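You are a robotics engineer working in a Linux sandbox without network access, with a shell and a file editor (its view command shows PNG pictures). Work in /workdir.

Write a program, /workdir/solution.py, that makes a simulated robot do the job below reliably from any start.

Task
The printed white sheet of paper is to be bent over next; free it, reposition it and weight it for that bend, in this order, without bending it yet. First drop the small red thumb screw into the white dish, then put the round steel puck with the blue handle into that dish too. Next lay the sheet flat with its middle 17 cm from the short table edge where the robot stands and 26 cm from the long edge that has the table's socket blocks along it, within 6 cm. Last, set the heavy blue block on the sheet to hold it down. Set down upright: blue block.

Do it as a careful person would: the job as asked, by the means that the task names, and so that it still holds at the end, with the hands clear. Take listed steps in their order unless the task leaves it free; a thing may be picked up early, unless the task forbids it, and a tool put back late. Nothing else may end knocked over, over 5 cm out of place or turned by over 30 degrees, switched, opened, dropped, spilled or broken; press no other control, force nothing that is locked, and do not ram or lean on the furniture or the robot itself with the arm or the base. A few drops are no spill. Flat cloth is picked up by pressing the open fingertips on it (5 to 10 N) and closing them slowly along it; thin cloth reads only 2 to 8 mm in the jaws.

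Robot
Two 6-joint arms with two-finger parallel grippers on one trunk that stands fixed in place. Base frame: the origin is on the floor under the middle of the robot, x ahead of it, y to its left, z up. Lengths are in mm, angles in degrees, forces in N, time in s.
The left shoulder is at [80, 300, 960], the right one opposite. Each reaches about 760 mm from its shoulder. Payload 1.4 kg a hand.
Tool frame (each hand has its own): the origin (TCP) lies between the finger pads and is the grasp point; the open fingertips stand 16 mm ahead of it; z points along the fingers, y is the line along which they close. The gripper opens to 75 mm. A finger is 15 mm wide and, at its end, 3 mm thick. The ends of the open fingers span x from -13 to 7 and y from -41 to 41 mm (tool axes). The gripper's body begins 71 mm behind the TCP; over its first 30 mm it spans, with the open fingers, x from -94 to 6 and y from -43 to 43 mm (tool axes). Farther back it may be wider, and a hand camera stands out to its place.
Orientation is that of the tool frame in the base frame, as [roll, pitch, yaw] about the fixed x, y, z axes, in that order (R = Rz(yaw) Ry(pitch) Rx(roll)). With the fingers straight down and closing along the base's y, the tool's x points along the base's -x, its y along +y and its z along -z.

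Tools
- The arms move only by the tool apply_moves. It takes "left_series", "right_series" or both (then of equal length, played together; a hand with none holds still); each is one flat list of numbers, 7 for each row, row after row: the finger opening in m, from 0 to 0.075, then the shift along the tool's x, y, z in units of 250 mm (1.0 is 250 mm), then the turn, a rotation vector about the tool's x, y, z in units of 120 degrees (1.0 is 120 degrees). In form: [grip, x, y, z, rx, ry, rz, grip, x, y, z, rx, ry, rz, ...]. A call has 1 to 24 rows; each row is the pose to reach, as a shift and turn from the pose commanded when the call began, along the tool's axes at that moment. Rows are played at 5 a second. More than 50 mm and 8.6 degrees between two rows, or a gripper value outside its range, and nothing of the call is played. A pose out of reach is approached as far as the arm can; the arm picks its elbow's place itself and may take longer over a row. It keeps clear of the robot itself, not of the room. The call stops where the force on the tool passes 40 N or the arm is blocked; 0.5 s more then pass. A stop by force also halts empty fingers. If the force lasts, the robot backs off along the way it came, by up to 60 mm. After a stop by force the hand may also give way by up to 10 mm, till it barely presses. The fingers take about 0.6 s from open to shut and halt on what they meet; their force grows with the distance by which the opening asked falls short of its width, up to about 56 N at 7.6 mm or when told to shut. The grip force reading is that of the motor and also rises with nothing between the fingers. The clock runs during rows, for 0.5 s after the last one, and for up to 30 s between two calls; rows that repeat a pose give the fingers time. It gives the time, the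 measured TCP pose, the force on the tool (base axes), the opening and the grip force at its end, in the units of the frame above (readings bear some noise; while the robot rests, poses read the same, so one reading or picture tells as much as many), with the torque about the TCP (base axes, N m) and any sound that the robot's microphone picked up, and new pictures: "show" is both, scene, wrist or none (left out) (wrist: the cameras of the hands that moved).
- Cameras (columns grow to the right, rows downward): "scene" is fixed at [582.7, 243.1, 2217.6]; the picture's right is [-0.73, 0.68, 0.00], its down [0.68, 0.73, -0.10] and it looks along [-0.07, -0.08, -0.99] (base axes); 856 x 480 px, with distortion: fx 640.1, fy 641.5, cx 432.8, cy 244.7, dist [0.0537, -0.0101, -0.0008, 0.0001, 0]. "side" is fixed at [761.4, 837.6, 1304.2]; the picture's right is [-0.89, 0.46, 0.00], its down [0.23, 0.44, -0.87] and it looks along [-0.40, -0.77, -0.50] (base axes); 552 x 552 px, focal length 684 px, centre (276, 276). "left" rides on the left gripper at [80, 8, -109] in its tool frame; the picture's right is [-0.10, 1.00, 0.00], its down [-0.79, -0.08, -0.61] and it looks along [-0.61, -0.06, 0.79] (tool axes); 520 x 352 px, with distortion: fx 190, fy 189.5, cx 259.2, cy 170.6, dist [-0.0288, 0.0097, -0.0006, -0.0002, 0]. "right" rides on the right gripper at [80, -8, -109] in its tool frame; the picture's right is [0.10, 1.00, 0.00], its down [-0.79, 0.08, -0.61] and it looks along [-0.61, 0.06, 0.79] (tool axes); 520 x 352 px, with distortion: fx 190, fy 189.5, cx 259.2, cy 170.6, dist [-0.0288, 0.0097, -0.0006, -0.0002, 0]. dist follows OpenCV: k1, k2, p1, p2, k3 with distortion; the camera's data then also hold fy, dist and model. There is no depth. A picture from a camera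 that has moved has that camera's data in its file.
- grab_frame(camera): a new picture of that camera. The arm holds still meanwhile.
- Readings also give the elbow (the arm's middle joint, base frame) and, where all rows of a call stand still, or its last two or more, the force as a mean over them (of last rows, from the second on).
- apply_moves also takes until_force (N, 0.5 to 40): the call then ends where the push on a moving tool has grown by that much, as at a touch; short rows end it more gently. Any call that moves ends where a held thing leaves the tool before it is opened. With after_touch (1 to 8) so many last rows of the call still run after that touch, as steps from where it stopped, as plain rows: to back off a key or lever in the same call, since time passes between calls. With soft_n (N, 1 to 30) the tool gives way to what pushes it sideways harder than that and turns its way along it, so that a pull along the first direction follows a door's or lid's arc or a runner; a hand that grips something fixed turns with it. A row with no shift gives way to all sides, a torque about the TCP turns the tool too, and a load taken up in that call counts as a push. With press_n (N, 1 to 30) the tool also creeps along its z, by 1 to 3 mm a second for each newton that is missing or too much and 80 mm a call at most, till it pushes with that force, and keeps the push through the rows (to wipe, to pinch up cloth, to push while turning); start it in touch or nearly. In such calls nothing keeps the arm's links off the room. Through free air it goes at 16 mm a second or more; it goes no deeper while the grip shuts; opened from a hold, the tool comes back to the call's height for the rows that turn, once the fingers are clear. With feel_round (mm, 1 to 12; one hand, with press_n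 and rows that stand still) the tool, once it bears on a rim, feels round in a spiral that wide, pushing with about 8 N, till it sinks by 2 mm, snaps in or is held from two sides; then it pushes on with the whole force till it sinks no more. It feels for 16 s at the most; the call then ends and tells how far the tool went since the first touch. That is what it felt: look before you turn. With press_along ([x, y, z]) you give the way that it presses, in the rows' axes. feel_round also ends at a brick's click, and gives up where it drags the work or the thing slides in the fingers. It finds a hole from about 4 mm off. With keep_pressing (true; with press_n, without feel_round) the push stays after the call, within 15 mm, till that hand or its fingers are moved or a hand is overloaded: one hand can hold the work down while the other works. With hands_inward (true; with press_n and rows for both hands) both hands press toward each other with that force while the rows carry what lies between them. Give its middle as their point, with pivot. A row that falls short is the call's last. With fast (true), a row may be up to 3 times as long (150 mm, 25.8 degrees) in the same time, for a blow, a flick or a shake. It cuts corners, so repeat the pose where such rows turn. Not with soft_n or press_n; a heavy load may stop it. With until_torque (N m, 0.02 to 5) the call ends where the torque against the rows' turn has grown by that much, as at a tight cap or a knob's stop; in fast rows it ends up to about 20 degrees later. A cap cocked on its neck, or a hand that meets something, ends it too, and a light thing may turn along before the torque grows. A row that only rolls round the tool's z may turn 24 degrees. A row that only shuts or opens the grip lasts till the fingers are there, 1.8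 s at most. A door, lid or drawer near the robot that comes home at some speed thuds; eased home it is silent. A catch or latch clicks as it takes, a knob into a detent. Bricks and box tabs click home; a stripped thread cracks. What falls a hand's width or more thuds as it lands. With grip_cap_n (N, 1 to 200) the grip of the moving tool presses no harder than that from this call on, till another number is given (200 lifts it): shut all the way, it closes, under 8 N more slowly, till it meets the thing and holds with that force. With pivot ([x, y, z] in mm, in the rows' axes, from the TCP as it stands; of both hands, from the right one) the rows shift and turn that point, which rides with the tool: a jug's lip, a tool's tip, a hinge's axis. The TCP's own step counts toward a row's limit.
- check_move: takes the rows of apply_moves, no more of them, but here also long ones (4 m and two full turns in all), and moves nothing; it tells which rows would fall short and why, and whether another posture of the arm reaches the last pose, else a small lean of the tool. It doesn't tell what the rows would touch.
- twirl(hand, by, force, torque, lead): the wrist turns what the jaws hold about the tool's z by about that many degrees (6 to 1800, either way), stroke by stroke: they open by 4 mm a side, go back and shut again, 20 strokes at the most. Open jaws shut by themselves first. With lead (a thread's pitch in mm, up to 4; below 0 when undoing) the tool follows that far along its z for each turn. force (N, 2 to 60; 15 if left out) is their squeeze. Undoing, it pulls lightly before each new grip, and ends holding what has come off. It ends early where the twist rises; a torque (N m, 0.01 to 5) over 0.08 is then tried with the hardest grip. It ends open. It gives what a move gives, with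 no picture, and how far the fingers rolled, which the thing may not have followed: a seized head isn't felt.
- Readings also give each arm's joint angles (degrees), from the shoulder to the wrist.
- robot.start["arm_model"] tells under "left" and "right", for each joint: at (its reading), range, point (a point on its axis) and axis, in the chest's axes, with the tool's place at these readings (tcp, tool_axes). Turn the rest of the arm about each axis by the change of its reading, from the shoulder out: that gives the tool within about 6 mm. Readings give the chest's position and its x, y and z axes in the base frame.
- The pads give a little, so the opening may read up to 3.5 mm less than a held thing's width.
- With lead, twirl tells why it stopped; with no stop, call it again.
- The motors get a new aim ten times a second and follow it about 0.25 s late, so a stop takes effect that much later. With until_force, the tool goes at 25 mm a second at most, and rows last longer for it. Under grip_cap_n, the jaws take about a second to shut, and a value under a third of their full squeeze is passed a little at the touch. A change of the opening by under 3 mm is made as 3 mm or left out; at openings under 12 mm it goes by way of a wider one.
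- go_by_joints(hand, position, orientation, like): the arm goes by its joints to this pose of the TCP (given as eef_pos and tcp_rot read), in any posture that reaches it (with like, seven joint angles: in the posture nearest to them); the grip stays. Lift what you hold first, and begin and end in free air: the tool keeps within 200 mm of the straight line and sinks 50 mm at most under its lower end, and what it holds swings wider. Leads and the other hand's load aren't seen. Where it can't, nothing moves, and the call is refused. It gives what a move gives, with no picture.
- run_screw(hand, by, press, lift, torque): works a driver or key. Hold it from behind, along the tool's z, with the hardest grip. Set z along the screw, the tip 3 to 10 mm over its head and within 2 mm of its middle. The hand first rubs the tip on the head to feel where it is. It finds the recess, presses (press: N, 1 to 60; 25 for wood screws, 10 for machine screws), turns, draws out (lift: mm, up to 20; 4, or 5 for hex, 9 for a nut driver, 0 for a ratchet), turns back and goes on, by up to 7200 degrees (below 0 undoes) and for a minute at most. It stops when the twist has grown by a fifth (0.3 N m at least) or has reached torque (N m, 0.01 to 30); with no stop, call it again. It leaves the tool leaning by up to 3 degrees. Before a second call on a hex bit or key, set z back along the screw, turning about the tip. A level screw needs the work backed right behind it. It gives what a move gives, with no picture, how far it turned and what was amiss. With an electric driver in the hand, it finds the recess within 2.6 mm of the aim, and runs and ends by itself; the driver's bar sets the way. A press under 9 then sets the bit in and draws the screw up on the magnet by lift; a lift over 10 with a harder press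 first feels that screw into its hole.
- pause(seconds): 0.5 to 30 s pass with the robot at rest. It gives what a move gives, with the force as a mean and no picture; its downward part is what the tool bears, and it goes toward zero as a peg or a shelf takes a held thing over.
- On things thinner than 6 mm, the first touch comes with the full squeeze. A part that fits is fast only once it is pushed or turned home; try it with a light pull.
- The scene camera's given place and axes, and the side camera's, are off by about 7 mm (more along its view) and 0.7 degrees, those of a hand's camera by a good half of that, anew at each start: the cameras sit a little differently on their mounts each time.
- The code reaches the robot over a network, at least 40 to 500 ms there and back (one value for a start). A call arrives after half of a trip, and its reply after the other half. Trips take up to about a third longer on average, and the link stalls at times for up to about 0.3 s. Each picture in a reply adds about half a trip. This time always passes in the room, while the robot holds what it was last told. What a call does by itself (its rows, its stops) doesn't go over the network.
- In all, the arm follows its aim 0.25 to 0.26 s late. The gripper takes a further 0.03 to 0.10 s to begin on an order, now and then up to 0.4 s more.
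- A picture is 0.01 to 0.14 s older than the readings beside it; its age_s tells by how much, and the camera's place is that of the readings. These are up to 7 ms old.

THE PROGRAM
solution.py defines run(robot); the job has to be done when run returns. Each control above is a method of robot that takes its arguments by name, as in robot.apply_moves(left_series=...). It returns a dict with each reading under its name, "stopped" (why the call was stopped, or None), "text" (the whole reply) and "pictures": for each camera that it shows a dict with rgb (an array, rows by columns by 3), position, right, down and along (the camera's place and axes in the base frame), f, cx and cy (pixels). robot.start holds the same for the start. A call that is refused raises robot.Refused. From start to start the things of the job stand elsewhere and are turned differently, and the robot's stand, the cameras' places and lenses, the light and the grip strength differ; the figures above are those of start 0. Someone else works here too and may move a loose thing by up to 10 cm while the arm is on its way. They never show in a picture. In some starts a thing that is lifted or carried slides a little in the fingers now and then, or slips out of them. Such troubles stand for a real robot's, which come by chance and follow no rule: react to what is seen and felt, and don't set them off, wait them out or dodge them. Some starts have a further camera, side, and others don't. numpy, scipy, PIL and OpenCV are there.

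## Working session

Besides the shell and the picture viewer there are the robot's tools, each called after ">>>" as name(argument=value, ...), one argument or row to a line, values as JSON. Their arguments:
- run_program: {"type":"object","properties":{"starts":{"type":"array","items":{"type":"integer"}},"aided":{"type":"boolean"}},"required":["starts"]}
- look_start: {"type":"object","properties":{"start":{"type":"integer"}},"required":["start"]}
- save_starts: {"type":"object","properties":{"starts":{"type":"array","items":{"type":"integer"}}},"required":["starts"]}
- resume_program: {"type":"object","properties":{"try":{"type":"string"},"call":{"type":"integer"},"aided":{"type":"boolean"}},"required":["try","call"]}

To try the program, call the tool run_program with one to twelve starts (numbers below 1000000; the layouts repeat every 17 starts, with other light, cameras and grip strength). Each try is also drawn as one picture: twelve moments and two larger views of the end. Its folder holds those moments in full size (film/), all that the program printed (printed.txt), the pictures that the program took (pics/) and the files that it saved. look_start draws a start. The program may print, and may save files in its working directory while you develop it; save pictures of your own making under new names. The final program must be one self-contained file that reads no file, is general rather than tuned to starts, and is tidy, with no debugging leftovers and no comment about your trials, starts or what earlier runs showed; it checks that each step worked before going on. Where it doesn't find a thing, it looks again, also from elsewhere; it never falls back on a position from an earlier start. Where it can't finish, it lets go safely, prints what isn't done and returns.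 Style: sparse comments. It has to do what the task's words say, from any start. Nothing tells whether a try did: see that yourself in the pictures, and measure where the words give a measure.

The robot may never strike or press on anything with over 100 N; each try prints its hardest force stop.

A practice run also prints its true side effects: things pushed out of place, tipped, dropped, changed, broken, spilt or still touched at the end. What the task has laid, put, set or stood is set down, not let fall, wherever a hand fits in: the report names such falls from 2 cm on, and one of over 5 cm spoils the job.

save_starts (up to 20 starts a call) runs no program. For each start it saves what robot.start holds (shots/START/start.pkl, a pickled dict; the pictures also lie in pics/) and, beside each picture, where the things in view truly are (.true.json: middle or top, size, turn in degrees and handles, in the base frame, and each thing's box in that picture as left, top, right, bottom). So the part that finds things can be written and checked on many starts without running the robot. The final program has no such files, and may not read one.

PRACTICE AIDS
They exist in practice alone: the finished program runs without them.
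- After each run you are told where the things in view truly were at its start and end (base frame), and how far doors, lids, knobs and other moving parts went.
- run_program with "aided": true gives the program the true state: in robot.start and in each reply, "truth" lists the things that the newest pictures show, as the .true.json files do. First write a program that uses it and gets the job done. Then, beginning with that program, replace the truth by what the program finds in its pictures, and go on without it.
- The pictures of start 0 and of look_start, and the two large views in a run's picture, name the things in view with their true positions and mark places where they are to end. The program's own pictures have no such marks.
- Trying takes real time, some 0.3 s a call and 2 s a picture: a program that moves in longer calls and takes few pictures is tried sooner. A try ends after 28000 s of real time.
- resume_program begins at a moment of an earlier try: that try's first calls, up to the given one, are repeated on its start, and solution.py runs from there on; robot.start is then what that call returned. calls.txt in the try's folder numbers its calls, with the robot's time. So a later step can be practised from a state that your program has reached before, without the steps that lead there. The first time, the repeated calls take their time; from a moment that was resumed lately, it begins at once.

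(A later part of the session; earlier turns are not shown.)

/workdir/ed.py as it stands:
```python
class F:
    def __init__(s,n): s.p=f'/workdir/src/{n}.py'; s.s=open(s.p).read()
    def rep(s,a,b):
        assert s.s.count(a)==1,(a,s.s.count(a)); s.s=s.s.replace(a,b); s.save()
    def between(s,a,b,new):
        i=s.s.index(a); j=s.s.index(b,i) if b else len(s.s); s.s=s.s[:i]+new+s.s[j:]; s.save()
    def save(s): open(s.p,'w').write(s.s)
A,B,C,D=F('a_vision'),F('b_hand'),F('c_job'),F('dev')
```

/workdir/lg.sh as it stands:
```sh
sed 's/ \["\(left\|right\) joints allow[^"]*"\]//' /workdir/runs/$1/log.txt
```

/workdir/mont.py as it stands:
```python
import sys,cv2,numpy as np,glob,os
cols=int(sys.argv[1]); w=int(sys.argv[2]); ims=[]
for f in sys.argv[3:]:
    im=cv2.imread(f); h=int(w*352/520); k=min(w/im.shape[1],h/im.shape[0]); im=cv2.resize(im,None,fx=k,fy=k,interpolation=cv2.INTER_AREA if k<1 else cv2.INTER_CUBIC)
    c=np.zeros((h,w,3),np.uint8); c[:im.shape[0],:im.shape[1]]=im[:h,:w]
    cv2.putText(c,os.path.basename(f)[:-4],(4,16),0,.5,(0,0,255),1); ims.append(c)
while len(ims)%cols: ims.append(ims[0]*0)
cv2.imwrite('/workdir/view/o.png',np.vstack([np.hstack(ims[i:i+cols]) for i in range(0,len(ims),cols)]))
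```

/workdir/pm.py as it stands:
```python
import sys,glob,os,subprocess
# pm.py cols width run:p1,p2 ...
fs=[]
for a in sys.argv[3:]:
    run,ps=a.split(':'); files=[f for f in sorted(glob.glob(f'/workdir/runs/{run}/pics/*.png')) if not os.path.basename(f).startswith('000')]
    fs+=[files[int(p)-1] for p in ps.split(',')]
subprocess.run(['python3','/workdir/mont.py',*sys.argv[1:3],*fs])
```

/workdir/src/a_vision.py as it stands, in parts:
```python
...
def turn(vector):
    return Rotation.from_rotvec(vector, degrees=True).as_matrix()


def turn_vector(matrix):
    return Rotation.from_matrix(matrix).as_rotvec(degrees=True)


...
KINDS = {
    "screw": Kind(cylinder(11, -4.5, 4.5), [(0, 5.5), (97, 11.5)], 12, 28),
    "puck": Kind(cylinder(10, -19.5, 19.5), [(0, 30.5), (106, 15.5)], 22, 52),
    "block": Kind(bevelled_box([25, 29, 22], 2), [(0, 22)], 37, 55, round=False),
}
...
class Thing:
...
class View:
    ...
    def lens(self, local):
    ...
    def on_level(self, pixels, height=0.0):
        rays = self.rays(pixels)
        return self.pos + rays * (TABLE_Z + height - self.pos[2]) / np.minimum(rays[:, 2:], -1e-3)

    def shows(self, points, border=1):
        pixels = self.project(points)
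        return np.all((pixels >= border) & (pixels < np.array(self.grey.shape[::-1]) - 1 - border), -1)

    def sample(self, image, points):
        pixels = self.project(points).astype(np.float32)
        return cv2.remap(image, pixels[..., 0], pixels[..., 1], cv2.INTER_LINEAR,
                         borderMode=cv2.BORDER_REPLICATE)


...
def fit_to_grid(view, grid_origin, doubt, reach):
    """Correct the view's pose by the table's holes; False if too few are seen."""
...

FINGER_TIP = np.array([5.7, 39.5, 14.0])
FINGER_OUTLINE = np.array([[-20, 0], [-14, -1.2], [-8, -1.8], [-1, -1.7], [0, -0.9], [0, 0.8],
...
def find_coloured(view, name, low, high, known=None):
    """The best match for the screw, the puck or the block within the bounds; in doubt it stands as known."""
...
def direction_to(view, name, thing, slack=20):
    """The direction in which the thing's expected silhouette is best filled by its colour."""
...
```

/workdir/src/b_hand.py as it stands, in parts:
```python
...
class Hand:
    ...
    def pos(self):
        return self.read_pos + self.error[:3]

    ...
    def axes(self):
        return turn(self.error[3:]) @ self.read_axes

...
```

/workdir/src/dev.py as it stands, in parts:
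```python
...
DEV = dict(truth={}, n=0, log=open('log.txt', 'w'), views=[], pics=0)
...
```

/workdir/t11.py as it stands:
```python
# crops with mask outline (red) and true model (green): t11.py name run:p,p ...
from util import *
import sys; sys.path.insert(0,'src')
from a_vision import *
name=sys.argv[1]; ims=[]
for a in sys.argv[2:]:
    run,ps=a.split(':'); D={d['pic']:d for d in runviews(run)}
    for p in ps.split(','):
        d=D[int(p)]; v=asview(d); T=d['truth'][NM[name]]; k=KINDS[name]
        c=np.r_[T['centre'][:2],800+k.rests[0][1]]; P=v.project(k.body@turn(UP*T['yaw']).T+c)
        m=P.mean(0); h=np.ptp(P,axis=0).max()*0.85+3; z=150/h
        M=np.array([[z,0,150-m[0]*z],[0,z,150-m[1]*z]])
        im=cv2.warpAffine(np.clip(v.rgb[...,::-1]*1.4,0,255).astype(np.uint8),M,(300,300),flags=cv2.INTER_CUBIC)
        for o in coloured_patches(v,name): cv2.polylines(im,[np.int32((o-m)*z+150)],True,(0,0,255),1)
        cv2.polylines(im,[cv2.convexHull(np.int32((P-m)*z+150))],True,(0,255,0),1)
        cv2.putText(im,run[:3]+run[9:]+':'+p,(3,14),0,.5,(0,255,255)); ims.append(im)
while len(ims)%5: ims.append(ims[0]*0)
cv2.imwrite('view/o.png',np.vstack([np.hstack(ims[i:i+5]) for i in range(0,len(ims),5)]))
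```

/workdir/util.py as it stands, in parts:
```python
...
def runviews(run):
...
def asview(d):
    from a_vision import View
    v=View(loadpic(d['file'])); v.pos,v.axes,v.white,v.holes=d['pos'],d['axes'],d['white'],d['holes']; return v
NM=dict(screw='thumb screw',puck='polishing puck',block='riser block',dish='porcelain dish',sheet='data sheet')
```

View /workdir/runs/011_start16/film.png

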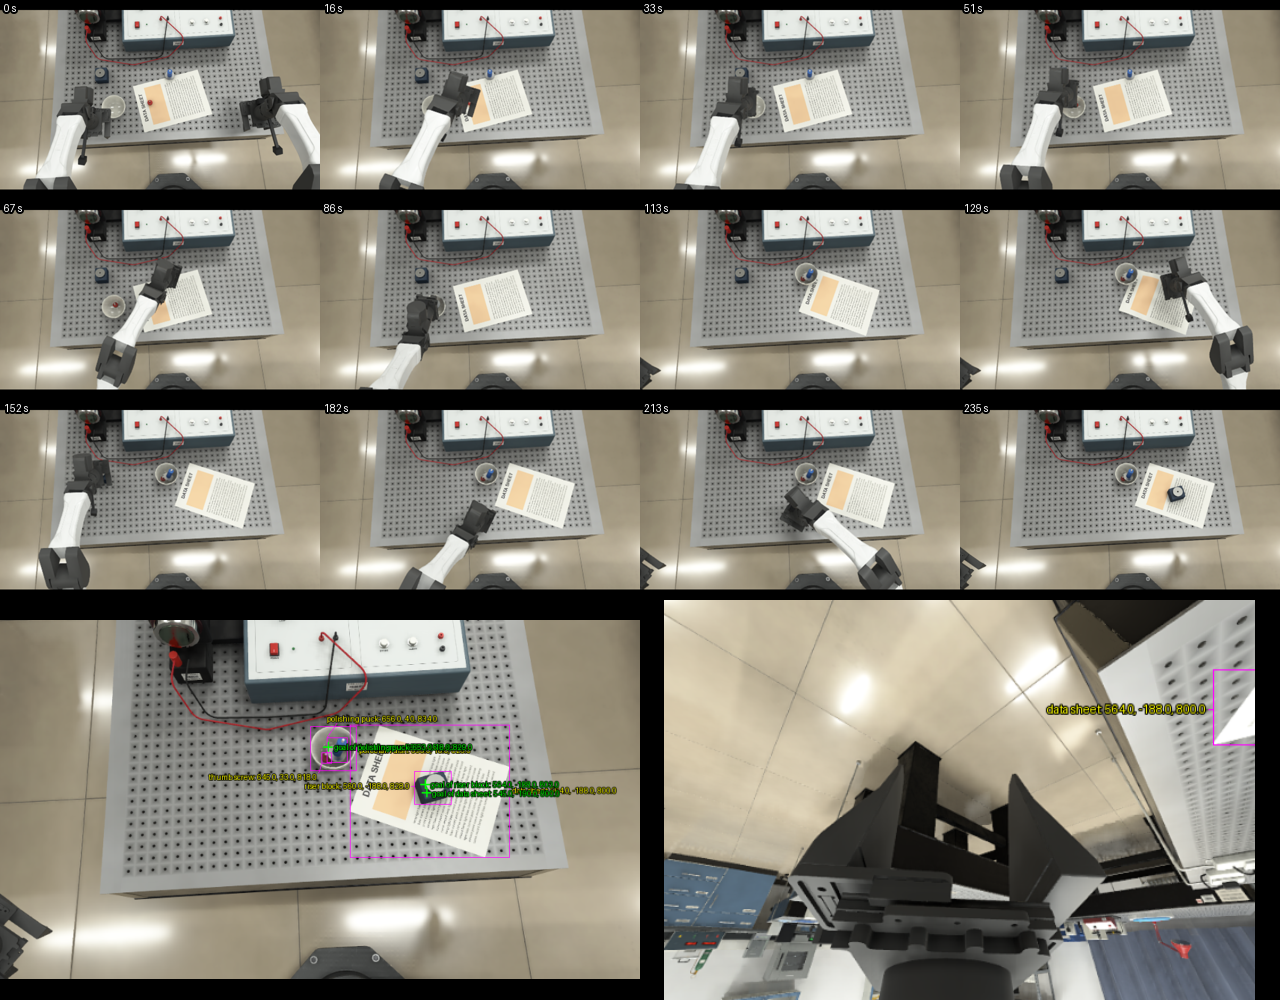

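```bash
cd /workdir && sed -n 50,60p runs/011_start16/calls.txt | cut -c1-100; cat > solution.py <<'E'
def run(robot):
    for c in ('left','scene','side'):
        try: r=robot.grab_frame(camera=c)
        except Exception as e: continue
        if c=='left':
            t=r['truth']; t=t['things'] if isinstance(t,dict) else t
            for x in t:
                if x['name'] in('thumb screw','polishing puck','porcelain dish'): print(x['name'],x['centre'],x.get('foot_top_z'),x.get('tilt'))
E
```

```text
50 80.1 s apply_moves
51 80.2 s grab_frame
52 82.3 s apply_moves
53 83.9 s apply_moves
54 85.6 s apply_moves
55 86.6 s apply_moves
56 87.7 s apply_moves
57 88.7 s apply_moves
58 89.9 s apply_moves
59 94.1 s apply_moves
60 96.0 s apply_moves
```

>>> resume_program(
  try="011_start16",
  call=54,
  aided=true,
)

```text
start 16: the program ran to its end; ended at 86 s after 3 calls; force stops 0; side effects: puck a is still touched; picture: runs/012_start16/film.png
truly, at the start (base frame, mm): thumb screw middle [542.0, 95.0, 814.0], turned 149.0 degrees; porcelain dish middle [522.0, 242.0, 826.0], turned -171.0 degrees; polishing puck middle [661.0, 3.0, 825.0], turned 99.0 degrees; data sheet middle [550.0, 0.0, 800.0], its own corners [[478.0, -167.0, 800.0], [684.0, -123.0, 800.0], [622.0, 167.0, 801.0], [416.0, 123.0, 800.0]], 100% lying open; riser block middle [670.0, 297.0, 827.0], turned 91.0 degrees
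truly, at the end (base frame, mm): porcelain dish middle [523.0, 242.0, 826.0], turned -171.0 degrees; polishing puck middle [535.0, 238.0, 857.0], turned 126.0 degrees; data sheet middle [550.0, 0.0, 800.0], its own corners [[479.0, -167.0, 800.0], [684.0, -123.0, 800.0], [622.0, 167.0, 800.0], [417.0, 123.0, 800.0]], 100% lying open; riser block middle [670.0, 297.0, 827.0], turned 91.0 degrees; first detector console power switch middle [854.0, 130.0, 911.0], turned to -7.0 degrees (shut -7.0, open 7.0)
truly, parts that move: first detector console power switch turns from -7 (shut) to 7 (open) degrees: -7 at the start, -7 to -7 on the way, -7 at the end; first detector console store button slides from 0 (shut) to 3 (open) mm: -0 at the start, -0 to -0 on the way, -0 at the end; first detector console lamp knob turns from 0 (shut) to 220 (open) degrees: 0 at the start, 0 to 0 on the way, 0 at the end; first detector console clear button slides from 0 (shut) to 3 (open) mm: -0 at the start, -0 to -0 on the way, -0 at the end; first detector console bias knob turns from 0 (shut) to 165 (open) degrees: 0 at the start, 0 to 0 on the way, 0 at the end
thumb screw [540.0, 242.0, 818.0] [804.0, 832.0] 1
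porcelain dish [523.0, 242.0, 826.0] [800.0, 852.0] 0
polishing puck [535.0, 238.0, 857.0] [830.0, 884.0] 4
```

```bash
cd /workdir && ./lg.sh 011_start11 | cut -c1-150 | grep -v -e ' dp ' -e 'sheet \[' -e 'dish \[' | sed -n '/PICK puck/,$p' | head -90 | cut -c1-120; ./lg.sh 011_start11 | grep -B3 -A4 'TROUBLE the left' | cut -c1-150
```

```text
PICK puck left -39.82196252123103 46 11.778741594848297
42 look p14 (52, 178) OK err [10.5 13.7 -27. 6.5 5.5 2.] innov [-0.1 3.4 -0.7 1.2 0. -0.1] m 4
   puck [577.2 -130.7 830.5] mis 0.3 err [1.2 0.3] z [800. 850.] tilt 0
   rise 92 miss [-29.2 -37.2 8.5] plan -40 46 12
44 look p15 (76, 246) OK err [12. 14.2 -28.9 6.7 5.1 1.9] innov [0.8 -0.8 -1.9 -0.1 0.1 -0.1] m 4
   puck [576.7 -130.3 830.5] mis 0.4 err [0.7 0.7] z [800. 850.] tilt 0
   rise 92 miss [0.6 -0. -1.6] plan -40 46 11
   p16 steer [-1. 0.2 -2.5] fill 0.94
   rise 50 miss [-2.1 1.4 -0.3] plan -40 46 11
   p17 steer [-2. -1.7 -1.5] fill 0.92
   rise 22 miss [0.3 3.1 -0.3] plan -40 46 11
   p18 steer [-1.4 -1.5 -0.4] fill 0.79
   rise 7 miss [0.7 3.5 0.3] plan -40 46 11
   rise 0 miss [-0.8 0.9 0.1] plan -40 46 11
TROUBLE the left arm stopped: stopped in row 4 (left hand): the held thing left the tool; the commanded pose is now the 
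   AT RELEASE puck [580.5 -133.7 838.7] err [-4.5 -8.7] z [800. 850.] tilt 0
61 SCENE p20 293
   screw [582.7 340.8 809.5] IN err [-0.3 0.8] z [804. 832.] tilt 0
   puck [585.2 -124.7 830.5] mis 0.3 err [0.2 0.3] z [800. 850.] tilt 0
   block [669.2 288.8 822.] yaw 84 mis 0.4 err [0.2 1.8] z [800. 855.] tilt 0 -95.0
PICK puck left -38.94113308621565 46 12.50154029523242
63 look p21 (43, 191) OK err [11.8 13.9 -27.7 6.3 6. 1.9] innov [0.4 3.4 -0.3 0.9 0.4 -0.1] m 4
   puck [585.7 -123.6 830.5] mis 0.3 err [0.7 1.4] z [800. 850.] tilt 0
   rise 92 miss [-25.1 -39.4 9.5] plan -39 46 12
65 look p22 (65, 241) OK err [13. 12.6 -30.8 6.5 5. 1.5] innov [0.5 -2.9 -3.4 -0.3 -0.6 -0.3] m 4
   puck [585.2 -124.6 830.5] mis 0.3 err [0.2 0.4] z [800. 850.] tilt 0
   rise 92 miss [0. 0. -3.2] plan -39 46 12
   p23 steer [-0.7 0.2 -1.7] fill 0.91
   rise 50 miss [-2.8 2.1 -0.1] plan -39 46 12
   p24 steer [-3. -2.9 -1.6] fill 0.85
   rise 22 miss [2.2 3.8 -1.6] plan -39 46 12
   p25 steer [-0.5 -0.8 0.4] fill 0.78
   rise 7 miss [-0. 2.7 0.3] plan -39 46 12
   rise 0 miss [0.9 1.1 0.] plan -39 46 12
TROUBLE the puck is not in the fingers
   AT RELEASE puck [584. -126.1 800.] err [-9. 8.9] z [800. 850.] tilt 0
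79 SCENE p27 292
   screw [582.7 340.8 809.5] IN err [-0.3 0.8] z [804. 832.] tilt 0
   puck [593.1 -135.3 830.5] mis 0.3 err [0.1 -0.3] z [800. 850.] tilt 0
   block [669.2 288.8 822.] yaw 84 mis 0.4 err [0.2 1.8] z [800. 855.] tilt 0 -95.0
PICK puck left -39.217569101860185 50 16.467930979365814
81 look p28 (41, 187) OK err [14.3 10.8 -30.6 6. 5.5 1.5] innov [1.2 0.6 -1.4 0.5 -0.2 -0.5] m 4
   puck [592.6 -134.7 830.5] mis 0.3 err [-0.4 0.3] z [800. 850.] tilt 0
   rise 92 miss [-25.4 -34.3 6.] plan -39 50 16
   p29 steer [-1.1 -0.2 -2.4] fill 0.90
   rise 50 miss [-0.6 0.1 0.4] plan -39 50 16
   p30 steer [-0.9 -0.3 -2.4] fill 0.85
   rise 22 miss [-0.4 -0.1 -0.] plan -39 50 16
   p31 steer [-0.8 -1.1 0.4] fill 0.82
   rise 7 miss [0.7 2.6 -1.] plan -39 50 16
   rise 0 miss [-2.1 1.5 -0.3] plan -39 50 16
TROUBLE the puck is not in the fingers
   AT RELEASE puck [591.5 -136.1 800.] err [-5.5 5.9] z [800. 850.] tilt 0
95 SCENE p33 293
   screw [582.7 340.8 809.5] IN err [-0.3 0.8] z [804. 832.] tilt 0
   puck [596.9 -142.1 830.5] mis 0.3 err [-0.1 -0.1] z [800. 850.] tilt 0
   block [669. 288.9 822.] yaw 84 mis 0.4 err [-0. 1.9] z [800. 855.] tilt 0 -95.0
PICK puck left -39.453045739476245 52 19.077191587040055
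97 look p34 (36, 192) OK err [12.1 14. -27.4 6.6 6.1 1.9] innov [-2. 4.5 2.8 1.3 0.4 -0.2] m 4
   puck [598.6 -141.4 830.5] mis 0.4 err [1.6 0.6] z [800. 850.] tilt 0
   rise 92 miss [-24.3 -36.1 11.4] plan -39 52 19
99 look p35 (54, 227) OK err [13.2 13.5 -30.7 6.5 5.5 2.] innov [0.4 -1.5 -3.4 -0.5 -0.2 0.1] m 4
   puck [596.8 -140.3 830.5] mis 0.4 err [-0.2 1.7] z [800. 850.] tilt 0
   rise 92 miss [1.5 0.4 -5.] plan -39 52 19
   p36 steer [-0.5 0.3 -2.] fill 0.95
   rise 50 miss [-0.8 0.9 1.4] plan -39 52 19
   p37 steer [-1.6 -1.4 -2.] fill 0.94
   rise 22 miss [-1. 1.9 -1.3] plan -39 52 19
   p38 steer [-0.6 -0.7 -0.5] fill 0.83
   rise 7 miss [-0.7 2.2 0.4] plan -39 52 19
   rise 0 miss [0.5 0.3 -0.7] plan -39 52 19
113 look p39 (40, 125) OK err [7.3 -4.7 -27.5 0.6 7.5 2.1] innov [2.3 -3.2 7.7 -0.6 -0.5 0.1] m 4
   AT RELEASE puck [574.5 336.3 828.8] err [-9.5 -2.7] z [831. 883.] tilt 1
126 SCENE p41 293
   screw NONE [580.0, 354.0, 820.0]
   puck [564.5 324.4 834.5] IN err [-2.5 -0.6] z [803. 869.] tilt 33
   block [669.2 288.8 822.] yaw 84 mis 0.4 err [0.2 1.8] z [800. 855.] tilt 0 -95.0
128 look p42 (80, 327) OK err [-3.2 3.7 8.8 -0.7 -3.3 1.1] innov [-1.7 -1.8 -1. -0.4 0.2 -0.1] m 4
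142 SCENE p43 297
   screw NONE [580.0, 354.0, 820.0]
   puck [564.4 324.1 834.5] IN err [-2.6 -0.9] z [803. 869.] tilt 33
   block [669.2 288.7 822.] yaw 84 mis 0.4 err [0.2 1.7] z [800. 855.] tilt 0 -95.0
PICK block left -5.968924861825145 26 15.04066514717145
144 look p44 (116, 219) OK err [-9.3 0.2 -17.4 1.3 8. 1.7] innov [-9.4 4.6 0.8 -0.2 0. 0.4] m 4
   block [678.5 278.1 822.] yaw 68 mis 1.9 err [9.5 -8.9] z [800. 855.] tilt 0 -95.0
   rise 92 miss [-26.7 -25.7 13.8] plan -22 28 48
146 look p45 (130, 238) OK err [-17.4 3.3 -19.4 1.7 8.4 1.9] innov [-8. 2.3 -1.5 0.1 0.4 0.2] m 5
   block [676.3 278.4 822.] yaw 147 mis 1.3 err [7.3 -8.6] z [800. 855.] tilt 0 -95.0
   rise 92 miss [-36.8 -102.5 21.4] plan 57 56 46
148 look p46 (38, 84) OK err [-16.8 15.5 -14.4 4.3 6.5 1.5] innov [-5.2 1.8 -5.1 -0.8 -0.1 -0.1] m 5
53 l t94 dp [9.8 -8.5 27.] pos [576.1 -131.1 844.6] lag [-4.4 4. -16.2] 2.2 tilt 47.5 Fz -2.1 g 18.4 el 52
54 l t96 dp [-5.7 5.6 15.6] pos [569.2 -123.7 843.5] lag [-4.7 5. -34.2] 3.1 tilt 44.6 Fz -3.4 g 18.4 el 51
55 l t98 dp [1.2 -1.8 16.7] pos [573.9 -128.1 872.7] lag [-1.8 3. -20.8] 1.9 tilt 46.8 Fz 0.5 g 0.0 el 48 stopped in row 4 (left hand): the held thing
TROUBLE the left arm stopped: stopped in row 4 (left hand): the held thing left the tool; the commanded pose is now the measured one
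   AT RELEASE puck [580.5 -133.7 838.7] err [-4.5 -8.7] z [800. 850.] tilt 0
57 l t100 dp [0. 0. 0.] pos [573.8 -128.2 872.6] lag [-0.1 -0.1 -0.1] 0.1 tilt 46.8 Fz -0.9 g 16.0 el 48
58 l t103 dp [-11.2 9.4 68.7] pos [563.1 -118.3 925.8] lag [0.7 -0.1 -16.2] 1.3 tilt 45.5 Fz -3.2 g 16.0 el 42
59 l t108 dp [-284.6 678.5 14.2] pos [272.2 521. 969.] lag [-2.4 -2.3 15.] 0.2 tilt 17.5 Fz -3.8 g 16.0 el 105
```

```bash
cd /workdir && python3 t11.py puck 011_start11:22,23,24,25,31 011_start16:11,12,13,14,14 011_start22:11,12,13,14,14; python3 - <<'E'
from util import *
import sys; sys.path.insert(0,'src')
from a_vision import *
np.set_printoptions(precision=1,suppress=True,linewidth=250)
for run,ps in (('011_start11',(15,16,17,18,22,23,24,25,29,30,31)),('011_start16',(11,12,13,14))):
    D={d['pic']:d for d in runviews(run)}
    g=D[ps[0]]['holes'][0,:2]
    for p in ps:
        d=D[p]; v=asview(d); p0,a0=v.pos.copy(),v.axes.copy()
        ok=fit_to_grid(v,g,4,450)
        print(run,p,ok,v.dev,v.pos-p0,turn_vector(v.axes@a0.T),'mount',d['tcp'][1].T@(p0-d['tcp'][0]))
E
```

```text
011_start11 15 True (76, 246) [0. 0. 0.] [ 0.  0. -0.] mount [  87.2    5.4 -117. ]
011_start11 16 True (44, 264) [-0.5  1.4 -2.9] [-0.1 -0.  -0.5] mount [  87.2    5.4 -117. ]
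011_start11 17 False (30, 289) [0. 0. 0.] [0. 0. 0.] mount [  87.2    5.4 -117. ]
011_start11 18 False (19, 278) [0. 0. 0.] [0. 0. 0.] mount [  87.2    5.4 -117. ]
011_start11 22 True (65, 241) [ 0. -0.  0.] [ 0.  0. -0.] mount [  87.2    5.4 -117. ]
011_start11 23 True (48, 267) [-6.8  3.1  3.5] [0.4 0.5 0.6] mount [  87.2    5.4 -117. ]
011_start11 24 False (24, 301) [0. 0. 0.] [0. 0. 0.] mount [  87.2    5.4 -117. ]
011_start11 25 False (22, 292) [0. 0. 0.] [0. 0. 0.] mount [  87.2    5.4 -117. ]
011_start11 29 False (30, 261) [0. 0. 0.] [0. 0. 0.] mount [  87.2    5.4 -117. ]
011_start11 30 False (18, 287) [0. 0. 0.] [0. 0. 0.] mount [  87.2    5.4 -117. ]
011_start11 31 False (8, 289) [0. 0. 0.] [0. 0. 0.] mount [  87.2    5.4 -117. ]
011_start16 11 True (35, 215) [-0.  0.  0.] [-0.  0. -0.] mount [  82.2    6.4 -111.6]
011_start16 12 False (13, 284) [0. 0. 0.] [0. 0. 0.] mount [  82.2    6.4 -111.6]
011_start16 13 False (5, 294) [0. 0. 0.] [0. 0. 0.] mount [  82.2    6.4 -111.6]
011_start16 14 False (4, 264) [0. 0. 0.] [0. 0. 0.] mount [  82.2    6.4 -111.6]
```

View /workdir/view/o.png

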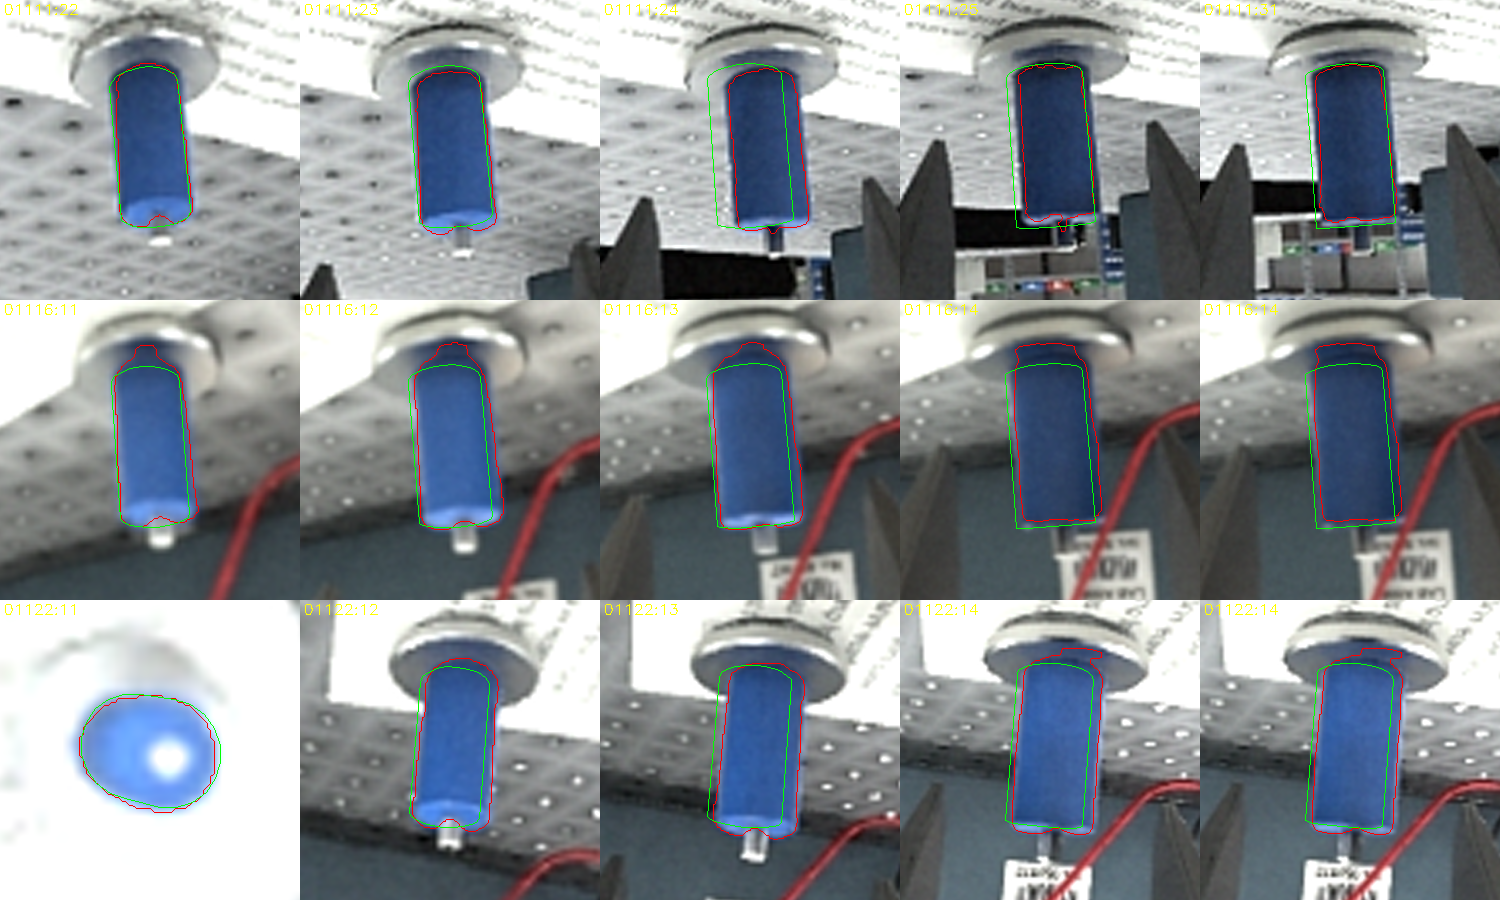

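```bash
cd /workdir && ./lg.sh 011_start11 | cut -c1-150 | grep -v -e ' dp ' -e 'sheet \[' -e 'dish \[' -e screw -e puck | sed -n '/^148 look/,$p' | head -22 | cut -c1-120;  python3 pm.py 3 480 011_start11:44,45,46,47,48,43
```

```text
148 look p46 (38, 84) OK err [-16.8 15.5 -14.4 4.3 6.5 1.5] innov [-5.2 1.8 -5.1 -0.8 -0.1 -0.1] m 5
   block NONE [669.0, 287.0, 827.0]
   block [671.4 291.6 822.] yaw 83 mis 0.4 err [2.4 4.6] z [800. 855.] tilt 0 -95.0
   rise 92 miss [-14.2 63.4 58.4] plan -0 34 42
150 look p47 (114, 240) OK err [-12.4 1. -20.2 1.8 8. 1.5] innov [8.3 -5.9 4.2 0.5 -0.1 -0.4] m 5
   block [673.2 286.2 822.] yaw 84 mis 1.0 err [4.2 -0.8] z [800. 855.] tilt 0 -95.0
   rise 92 miss [5.9 8.8 -9.2] plan 1 34 27
   p48 steer [0.5 0. 1.] fill 0.51
   rise 50 miss [-4.7 1.6 -14.5] plan 1 34 27
   p49 steer [0.9 -0.7 1.6] fill 0.56
   rise 50 miss [1.2 -0.1 0.6] plan 1 34 27
   p50 steer [-0.7 2.1 -1.4] fill 0.46
   rise 22 miss [1.5 -1.6 8.1] plan 1 34 27
   p51 steer [0.2 0. 0.4] fill 0.45
   rise 22 miss [4. -0.6 0.9] plan 1 34 27
   p52 steer [inf inf inf] fill 0.37
TROUBLE the block has moved
162 SCENE p53 297
   block [669.2 288.6 822.] yaw 84 mis 0.4 err [0.2 1.6] z [800. 855.] tilt 0 -95.0
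PICK block left 1.4339443140251207 30 28.5903432216637
164 look p54 (89, 199) OK err [-5.5 -0.3 -19.5 1.5 7.6 2.] innov [-1.3 -0.3 1. -0.1 -0.3 0.4] m 8
   block [675.9 281.4 822.] yaw 74 mis 1.8 err [6.9 -5.6] z [800. 855.] tilt 0 -95.0
```

View /workdir/view/o.png

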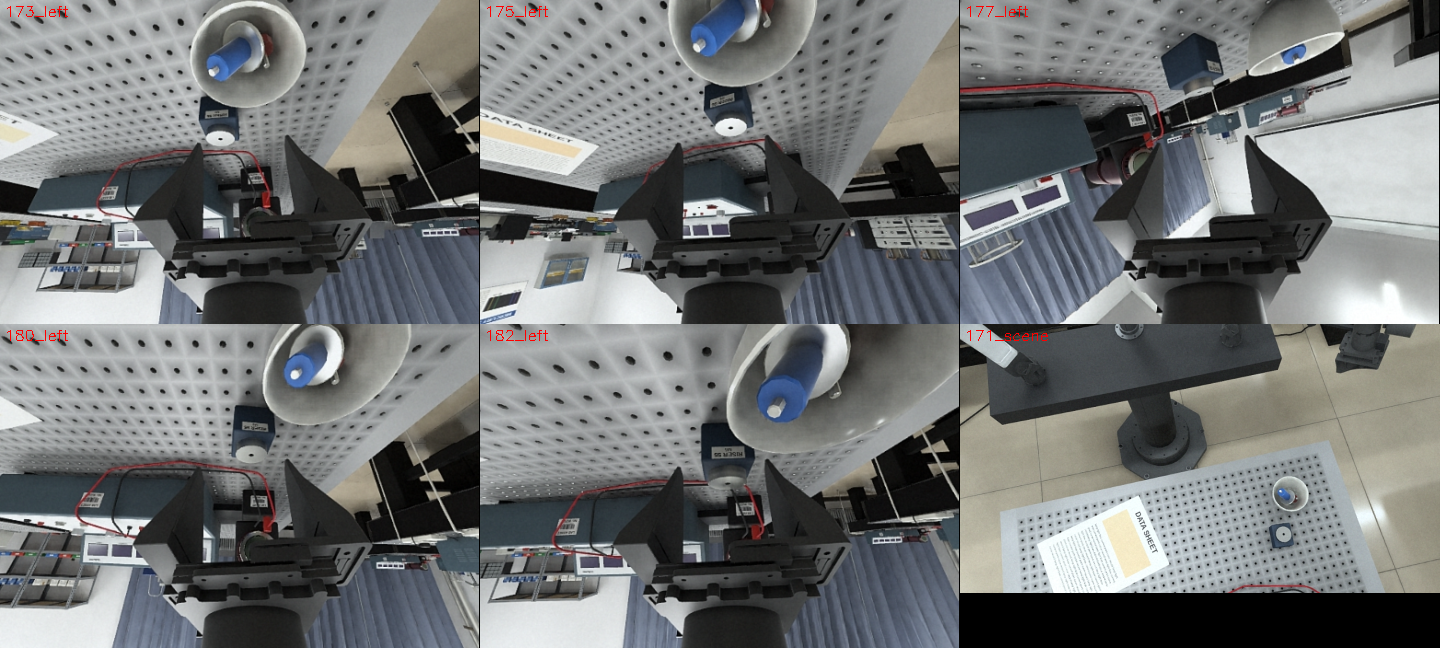

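```bash
cd /workdir && python3 - <<'E'
from ed import *
A.rep('''FINGER_TIP = np''','''def fit_to_anchor(view, anchor):
    """Correct the view's pose by the print and holes that it shares with a well placed view; False if too few."""
    rows, columns = view.grey.shape
    for levels in (3, 1):
        ground = view.on_level(np.mgrid[:columns, :rows].T).reshape(rows, columns, 3)
        usable = anchor.shows(ground, 8) & (norm(ground - view.pos, axis=2) < 280)
        expected, actual = (np.clip(128 + 150 * (grey - cv2.GaussianBlur(grey, (0, 0), 15)), 0, 255).astype(np.uint8)
                            for grey in (anchor.sample(anchor.grey, ground), view.grey))
        marks = cv2.goodFeaturesToTrack(expected, 200, 0.02, 7, mask=usable.astype(np.uint8), blockSize=5)
        if marks is None or len(marks) < 30:
            return False
        seen = cv2.calcOpticalFlowPyrLK(expected, actual, marks, None, winSize=(21, 21), maxLevel=levels)[0][:, 0]
        points = view.on_level(marks) - view.pos
        pose = np.zeros(6)
        for scale in (3, 0.5):
            fit = least_squares(lambda p: (view.lens((points - p[3:]) @ turn(p[:3]) @ view.axes) - seen).ravel(),
                                pose, loss="cauchy", f_scale=scale, max_nfev=30)
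            pose = fit.x
        view.pos, view.axes = view.pos + pose[3:], turn(pose[:3]) @ view.axes
    agree = norm(fit.fun.reshape(-1, 2), axis=1) < 0.8
    view.dev = (int(agree.sum()), len(agree))  #DEV
    return agree.sum() > max(25, 0.4 * len(agree))


FINGER_TIP = np''')
E
cat > t16.py <<'E'
from util import *
import sys,time; sys.path.insert(0,'src')
from a_vision import *
np.set_printoptions(precision=1,suppress=True,linewidth=250)
for run in sys.argv[1:]:
    A=None
    for d in runviews(run):
        if d['side']=='scene' or d['load']: A=None; continue
        if d.get('asked'):
            name=d['asked'][0]; A=asview(d) if name in KINDS and len(d['holes']) else None
            if A:
                c=np.array(d['truth'][NM[name]]['centre']); t=find_coloured(A,name,c[:2]-40,c[:2]+40,Thing(c)); print('\n',run[:3],run[9:],name[:2],d['pic'],end=': ')
            continue
        if not A or not t: continue
        v=asview(d); p0,a0=v.pos.copy(),v.axes.copy(); v.dev=None
        ok=fit_to_anchor(v,A); dev=v.dev
        e=t.pos-v.pos; r=direction_to(v,name,t)
        print('' if ok else 'NO',dev and '%d/%d'%dev,'rng %.0f'%((v.pos-p0)@e/norm(e)),'rot %.1f'%norm(turn_vector(v.axes@a0.T)),'dir %.1f'%(99 if r is None else norm(e-r*norm(e))),end=' |')
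        if ok: A=v
E
time python3 t16.py 011_start{11,16,0,14,15,22} | sed 's/  */ /g'
```

```text
 011 11 sc 6: 
 011 11 sc 7: 61/68 rng -1 rot 0.3 dir 0.8 | 68/91 rng -3 rot 0.5 dir 0.7 | 70/98 rng -4 rot 0.5 dir 1.0 |
 011 11 pu 14: 
 011 11 pu 15: 148/162 rng -3 rot 0.1 dir 0.3 | 193/200 rng -6 rot 0.3 dir 0.6 |
 011 11 pu 21: 
 011 11 pu 22: 146/155 rng -3 rot 0.2 dir 0.0 | 195/200 rng -8 rot 0.5 dir 1.0 |
 011 11 pu 28: 177/190 rng -2 rot 0.2 dir 0.5 |NO 25/200 rng 1 rot 0.8 dir 7.4 |
 011 11 pu 34: 
 011 11 pu 35: 143/155 rng -2 rot 0.2 dir 0.8 |NO 4/200 rng -7 rot 4.2 dir 1.7 |NO 45/200 rng -0 rot 0.9 dir 6.1 |
 011 11 bl 44: 
 011 11 bl 45: 
 011 11 bl 46: 
 011 11 bl 47: 62/128 rng 1 rot 0.3 dir 1.4 | 54/91 rng 1 rot 0.4 dir 1.0 | 68/109 rng -1 rot 0.3 dir 0.8 | 79/110 rng -2 rot 0.3 dir 1.8 |NO 18/114 rng 1 rot 2.8 dir 99.0 |
 011 11 bl 54: 
 011 11 bl 55: 75/120 rng -3 rot 0.2 dir 99.0 |
 011 11 bl 58: 56/98 rng -3 rot 0.6 dir 99.0 |
 011 11 bl 61: 53/101 rng -3 rot 0.4 dir 7.9 |
 011 11 bl 64: 57/112 rng -4 rot 0.2 dir 3.9 | 65/116 rng -7 rot 0.4 dir 99.0 |
 011 16 sc 4: 70/89 rng 0 rot 0.1 dir 0.5 | 89/114 rng 0 rot 0.1 dir 0.6 | 92/109 rng 1 rot 0.1 dir 0.5 |
 011 16 pu 11: 181/200 rng 0 rot 0.2 dir 0.4 | 175/200 rng 1 rot 0.2 dir 0.7 | 179/200 rng 0 rot 0.4 dir 2.6 |
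 011 16 bl 20: 101/123 rng 0 rot 0.0 dir 1.6 | 117/141 rng 0 rot 0.1 dir 1.7 |
 011 16 bl 26: 58/75 rng -0 rot 0.2 dir 1.0 | 66/98 rng -0 rot 0.2 dir 1.3 |
 011 0 sc 5: 49/56 rng -0 rot 0.2 dir 0.2 | 63/80 rng -0 rot 0.3 dir 0.3 | 64/88 rng -1 rot 0.3 dir 0.6 |
 011 0 pu 12: 154/166 rng -1 rot 0.2 dir 0.5 | 182/200 rng -1 rot 0.4 dir 1.3 | 185/196 rng -1 rot 0.4 dir 1.5 |
 011 0 bl 24: 81/98 rng 0 rot 0.1 dir 0.4 | 108/124 rng 1 rot 0.1 dir 0.9 |
 011 0 bl 31: 
 011 0 bl 32: 48/68 rng -0 rot 0.0 dir 1.1 | 56/92 rng -1 rot 0.1 dir 1.3 |
 011 14 sc 4: 83/93 rng 0 rot 0.1 dir 0.5 | 114/124 rng 0 rot 0.1 dir 0.6 | 117/128 rng 1 rot 0.1 dir 0.6 |
 011 14 pu 11: 140/153 rng -0 rot 0.2 dir 0.5 | 192/200 rng -0 rot 0.1 dir 1.2 | 186/200 rng -1 rot 0.2 dir 1.4 |
 011 14 bl 20: 58/95 rng -1 rot 0.3 dir 1.1 | 68/139 rng -1 rot 0.5 dir 1.7 |
 011 14 bl 26: 51/78 rng -0 rot 0.2 dir 1.9 | 55/89 rng -1 rot 0.3 dir 2.1 |
 011 15 sc 4: 77/120 rng 0 rot 0.2 dir 0.2 | 87/136 rng 1 rot 0.2 dir 0.4 | 112/153 rng 0 rot 0.1 dir 0.4 |
 011 15 pu 11: 85/100 rng 1 rot 0.2 dir 0.5 | 111/131 rng 0 rot 0.2 dir 1.3 | 132/148 rng 0 rot 0.3 dir 1.5 |
 011 15 bl 20: 92/123 rng 0 rot 0.3 dir 1.4 | 92/129 rng -0 rot 0.4 dir 1.9 |
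 011 15 bl 26: 49/70 rng 0 rot 0.1 dir 1.1 | 60/91 rng -0 rot 0.2 dir 1.6 |
 011 22 sc 5: 89/93 rng -0 rot 0.0 dir 0.3 | 97/105 rng 0 rot 0.3 dir 0.2 | 87/101 rng 0 rot 0.4 dir 0.4 |
 011 22 pu 12: 191/200 rng 1 rot 0.2 dir 0.5 | 193/200 rng 1 rot 0.2 dir 1.3 |
 011 22 pu 18: 47/52 rng 0 rot 0.2 dir 0.2 | 50/64 rng -0 rot 0.2 dir 0.5 | 61/73 rng 0 rot 0.3 dir 1.4 |
 011 22 bl 29: 99/112 rng -0 rot 0.3 dir 1.3 | 76/104 rng 0 rot 0.3 dir 0.0 |
 011 22 bl 35: 66/81 rng -0 rot 0.2 dir 1.2 | 69/92 rng -1 rot 0.2 dir 1.4 |
real	0m12.167s
user	0m21.394s
sys	0m1.378s
```

```bash
cd /workdir && ./lg.sh 011_start22 | awk '/look p2[5-7]/,/PICK/' | grep -v -e screw -e puck -e dish -e block| cut -c1-140 | head -50; ./lg.sh 011_start23 | grep 'sheet' | cut -c1-100
```

```text
93 look p25 (79, 335) OK err [2.1 -5.5 -5.3 -1. 1.8 1.5] innov [1.9 -1.6 -1.9 -0.7 -0.1 -0.4] m 4
   92.70495 sheet [603.3 0.4 800.] yaw 12 err [2.3 0.4] z 0 tilt None
94 r t140 dp [44.2 24.6 -63.] pos [595.8 -61.9 858.2] lag [0.6 1.5 16.] 0.5 tilt 33.9 Fz -1.2 g 49.9 el 57
95 r t142 dp [1.2 0. -31.6] pos [599.7 -60.3 830.5] lag [3.3 3.2 19.9] 0.8 tilt 34.3 Fz 0.7 g 49.9 el 60
96 r t143 dp [0. 0. -5.] pos [600.2 -60.5 825.9] lag [0.4 -0.3 0.4] 0.8 tilt 34.3 Fz 2.2 g 49.9 el 60
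97 r t144 dp [-0.2 0.1 -5.] pos [599.1 -60.1 820.6] lag [-0.4 0.1 0.1] 0.6 tilt 34.1 Fz 1.5 g 49.9 el 60
98 r t145 dp [0.3 -0.1 -5.] pos [600.7 -59.3 817.6] lag [0.8 1. 2.1] 0.9 tilt 34.6 Fz 2.5 g 49.9 el 61
99 r t146 dp [-0.5 -0.5 -5.] pos [604.5 -57.7 817.4] lag [5.1 3.1 7.1] 2.3 tilt 35.8 Fz 2.7 g 49.9 el 61
100 r t147 dp [-2.4 -1.3 -5.] pos [604.9 -57.9 817.] lag [7.9 4.2 11.6] 3.4 tilt 35.4 Fz 1.9 g 49.9 el 60
101 r t148 dp [-16.6 -7.3 -27.2] pos [604.6 -58. 815.7] lag [24.2 11.4 37.4] 7.7 tilt 34.6 Fz 8.2 g 49.9 el 59
102 r t153 dp [-6.8 -181.6 1.3] pos [610.9 -234.5 814.] lag [38.5 14. 34.1] 10.1 tilt 38.1 Fz 6.4 g 49.9 el 84
103 r t154 dp [-11.1 -12.4 3.] pos [601.7 -249.3 813.7] lag [40.5 11.4 30.7] 10.8 tilt 36.1 Fz 5.0 g 49.9 el 85
104 r t156 dp [40.6 10.9 30.7] pos [605.3 -249.3 815.6] lag [3.5 0.6 2.] 1.2 tilt 37.3 Fz 3.7 g 49.9 el 85
105 r t158 dp [14. 1.6 18.4] pos [610.8 -248.2 818.8] lag [-5.3 0.1 -13.] 0.9 tilt 39.0 Fz -1.2 g 49.9 el 86
106 r t160 dp [0. 0. 40.] pos [611.6 -248.8 849.5] lag [-4.4 -0.5 -22.3] 1.3 tilt 38.6 Fz -1.9 g 49.9 el 82
107 r t163 dp [-333.1 -311.6 90.5] pos [283.5 -549.9 955.8] lag [3.9 2.3 13.5] 0.6 tilt 16.9 Fz -1.1 g 49.9 el 102
108 SCENE p26 420
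   88.704704 sheet [639.5 -189.4 800.] yaw -10 err [-1.5 -0.4] z 0 tilt None
109 r t170 dp [251.7 344.8 -37.2] pos [529.8 -216.6 921.5] lag [0.7 -1.9 15.6] 0.6 tilt 19.9 Fz -2.0 g 74.9 el 69
110 look p27 (68, 248) OK err [-0.2 -3.5 -2.1 0.3 1.8 1.4] innov [-0.3 -0.9 -0.2 -0.2 -0.1 -0.2] m 5
   91.48087 sheet [642.2 -190.1 800.] yaw -10 err [1.2 -1.1] z 0 tilt None
111 r t173 dp [50.1 26. -64.3] pos [579.9 -192.6 858.8] lag [0.7 -2.3 17.2] 0.3 tilt 19.9 Fz 0.1 g 50.2 el 54
112 r t174 dp [-0.2 1.2 -31.7] pos [583.4 -191.3 831.5] lag [4.4 -2.2 21.7] 0.6 tilt 20.4 Fz 0.3 g 50.2 el 57
113 r t175 dp [0. 0. -5.] pos [582.5 -191. 824.5] lag [-0.8 0.3 -2.1] 0.3 tilt 20.0 Fz 0.6 g 50.2 el 58
114 r t176 dp [0.4 -0.2 -5.] pos [583.3 -190.8 818.7] lag [-0.5 0.7 -2.8] 0.4 tilt 20.4 Fz 0.7 g 50.2 el 59
115 r t177 dp [0. -0.3 -5.] pos [587.7 -190.7 818.] lag [3.9 1.1 1.6] 1.3 tilt 21.5 Fz 4.6 g 50.2 el 59
116 r t178 dp [-2.2 -0.3 -5.] pos [586.8 -190.5 817.5] lag [5.1 1.6 6.1] 2.3 tilt 21.4 Fz 2.5 g 50.2 el 60
117 r t180 dp [-12.6 -2.6 -18.7] pos [587.1 -189.7 816.6] lag [18. 5.1 23.8] 5.4 tilt 21.0 Fz 8.1 g 50.2 el 59
118 r t182 dp [-42.1 -2.5 1.] pos [562.5 -190.5 816.2] lag [35.4 6.4 22.9] 8.4 tilt 24.4 Fz 7.0 g 50.2 el 77
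119 r t183 dp [-17.5 -1.5 1.3] pos [543.2 -191.9 816.2] lag [33.7 6.5 21.2] 8.5 tilt 21.5 Fz 6.3 g 50.2 el 80
120 r t185 dp [33.7 6.5 21.2] pos [547.1 -191.1 817.6] lag [3.9 0.7 1.6] 1.2 tilt 22.7 Fz 3.3 g 50.2 el 80
121 r t186 dp [9.9 2.2 12.7] pos [550.3 -189.2 818.4] lag [-2.8 0.5 -10.2] 0.4 tilt 23.7 Fz -0.7 g 50.2 el 80
122 r t188 dp [0. 0. 40.] pos [547.8 -190.1 848.7] lag [-5.3 -0.4 -20.] 1.2 tilt 22.9 Fz -2.6 g 50.2 el 77
123 r t192 dp [-269.3 -370.3 91.3] pos [282.9 -546.9 953.] lag [3.1 4.6 12.2] 0.3 tilt 16.6 Fz -2.2 g 50.2 el 103
124 SCENE p28 418
   87.96898 sheet [605.9 -189.5 800.] yaw -10 err [-0.1 -0.5] z 0 tilt None
   93.202385 sheet [551. -52.9 800.] yaw 12 err [1. -2.9] z 0 tilt None
   93.329445 sheet [551. -52.9 800.] yaw 12 err [1. -2.9] z 0 tilt None
   93.659195 sheet [551. -52.9 800.] yaw 12 err [1. -2.9] z 0 tilt None
   93.1098 sheet [551.1 -51.1 800.] yaw 12 err [1.1 -1.1] z 0 tilt None
   90.08144 sheet [575.1 -241.4 800.] yaw 0 err [-0.9 -4.4] z 0 tilt None
   82.09632 sheet [577.9 -238.6 800.] yaw 0 err [1.9 -1.6] z 0 tilt None
   92.70203 sheet [557.1 -238.4 800.] yaw 0 err [1.1 -2.4] z 0 tilt None
   92.72636 sheet [557.1 -238.4 800.] yaw 0 err [1.1 -2.4] z 0 tilt None
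   92.65674 sheet [557.1 -238.4 800.] yaw 0 err [1.1 -2.4] z 0 tilt None
   92.5879 sheet [557.1 -238.4 800.] yaw 0 err [1.1 -3.4] z 0 tilt None
```

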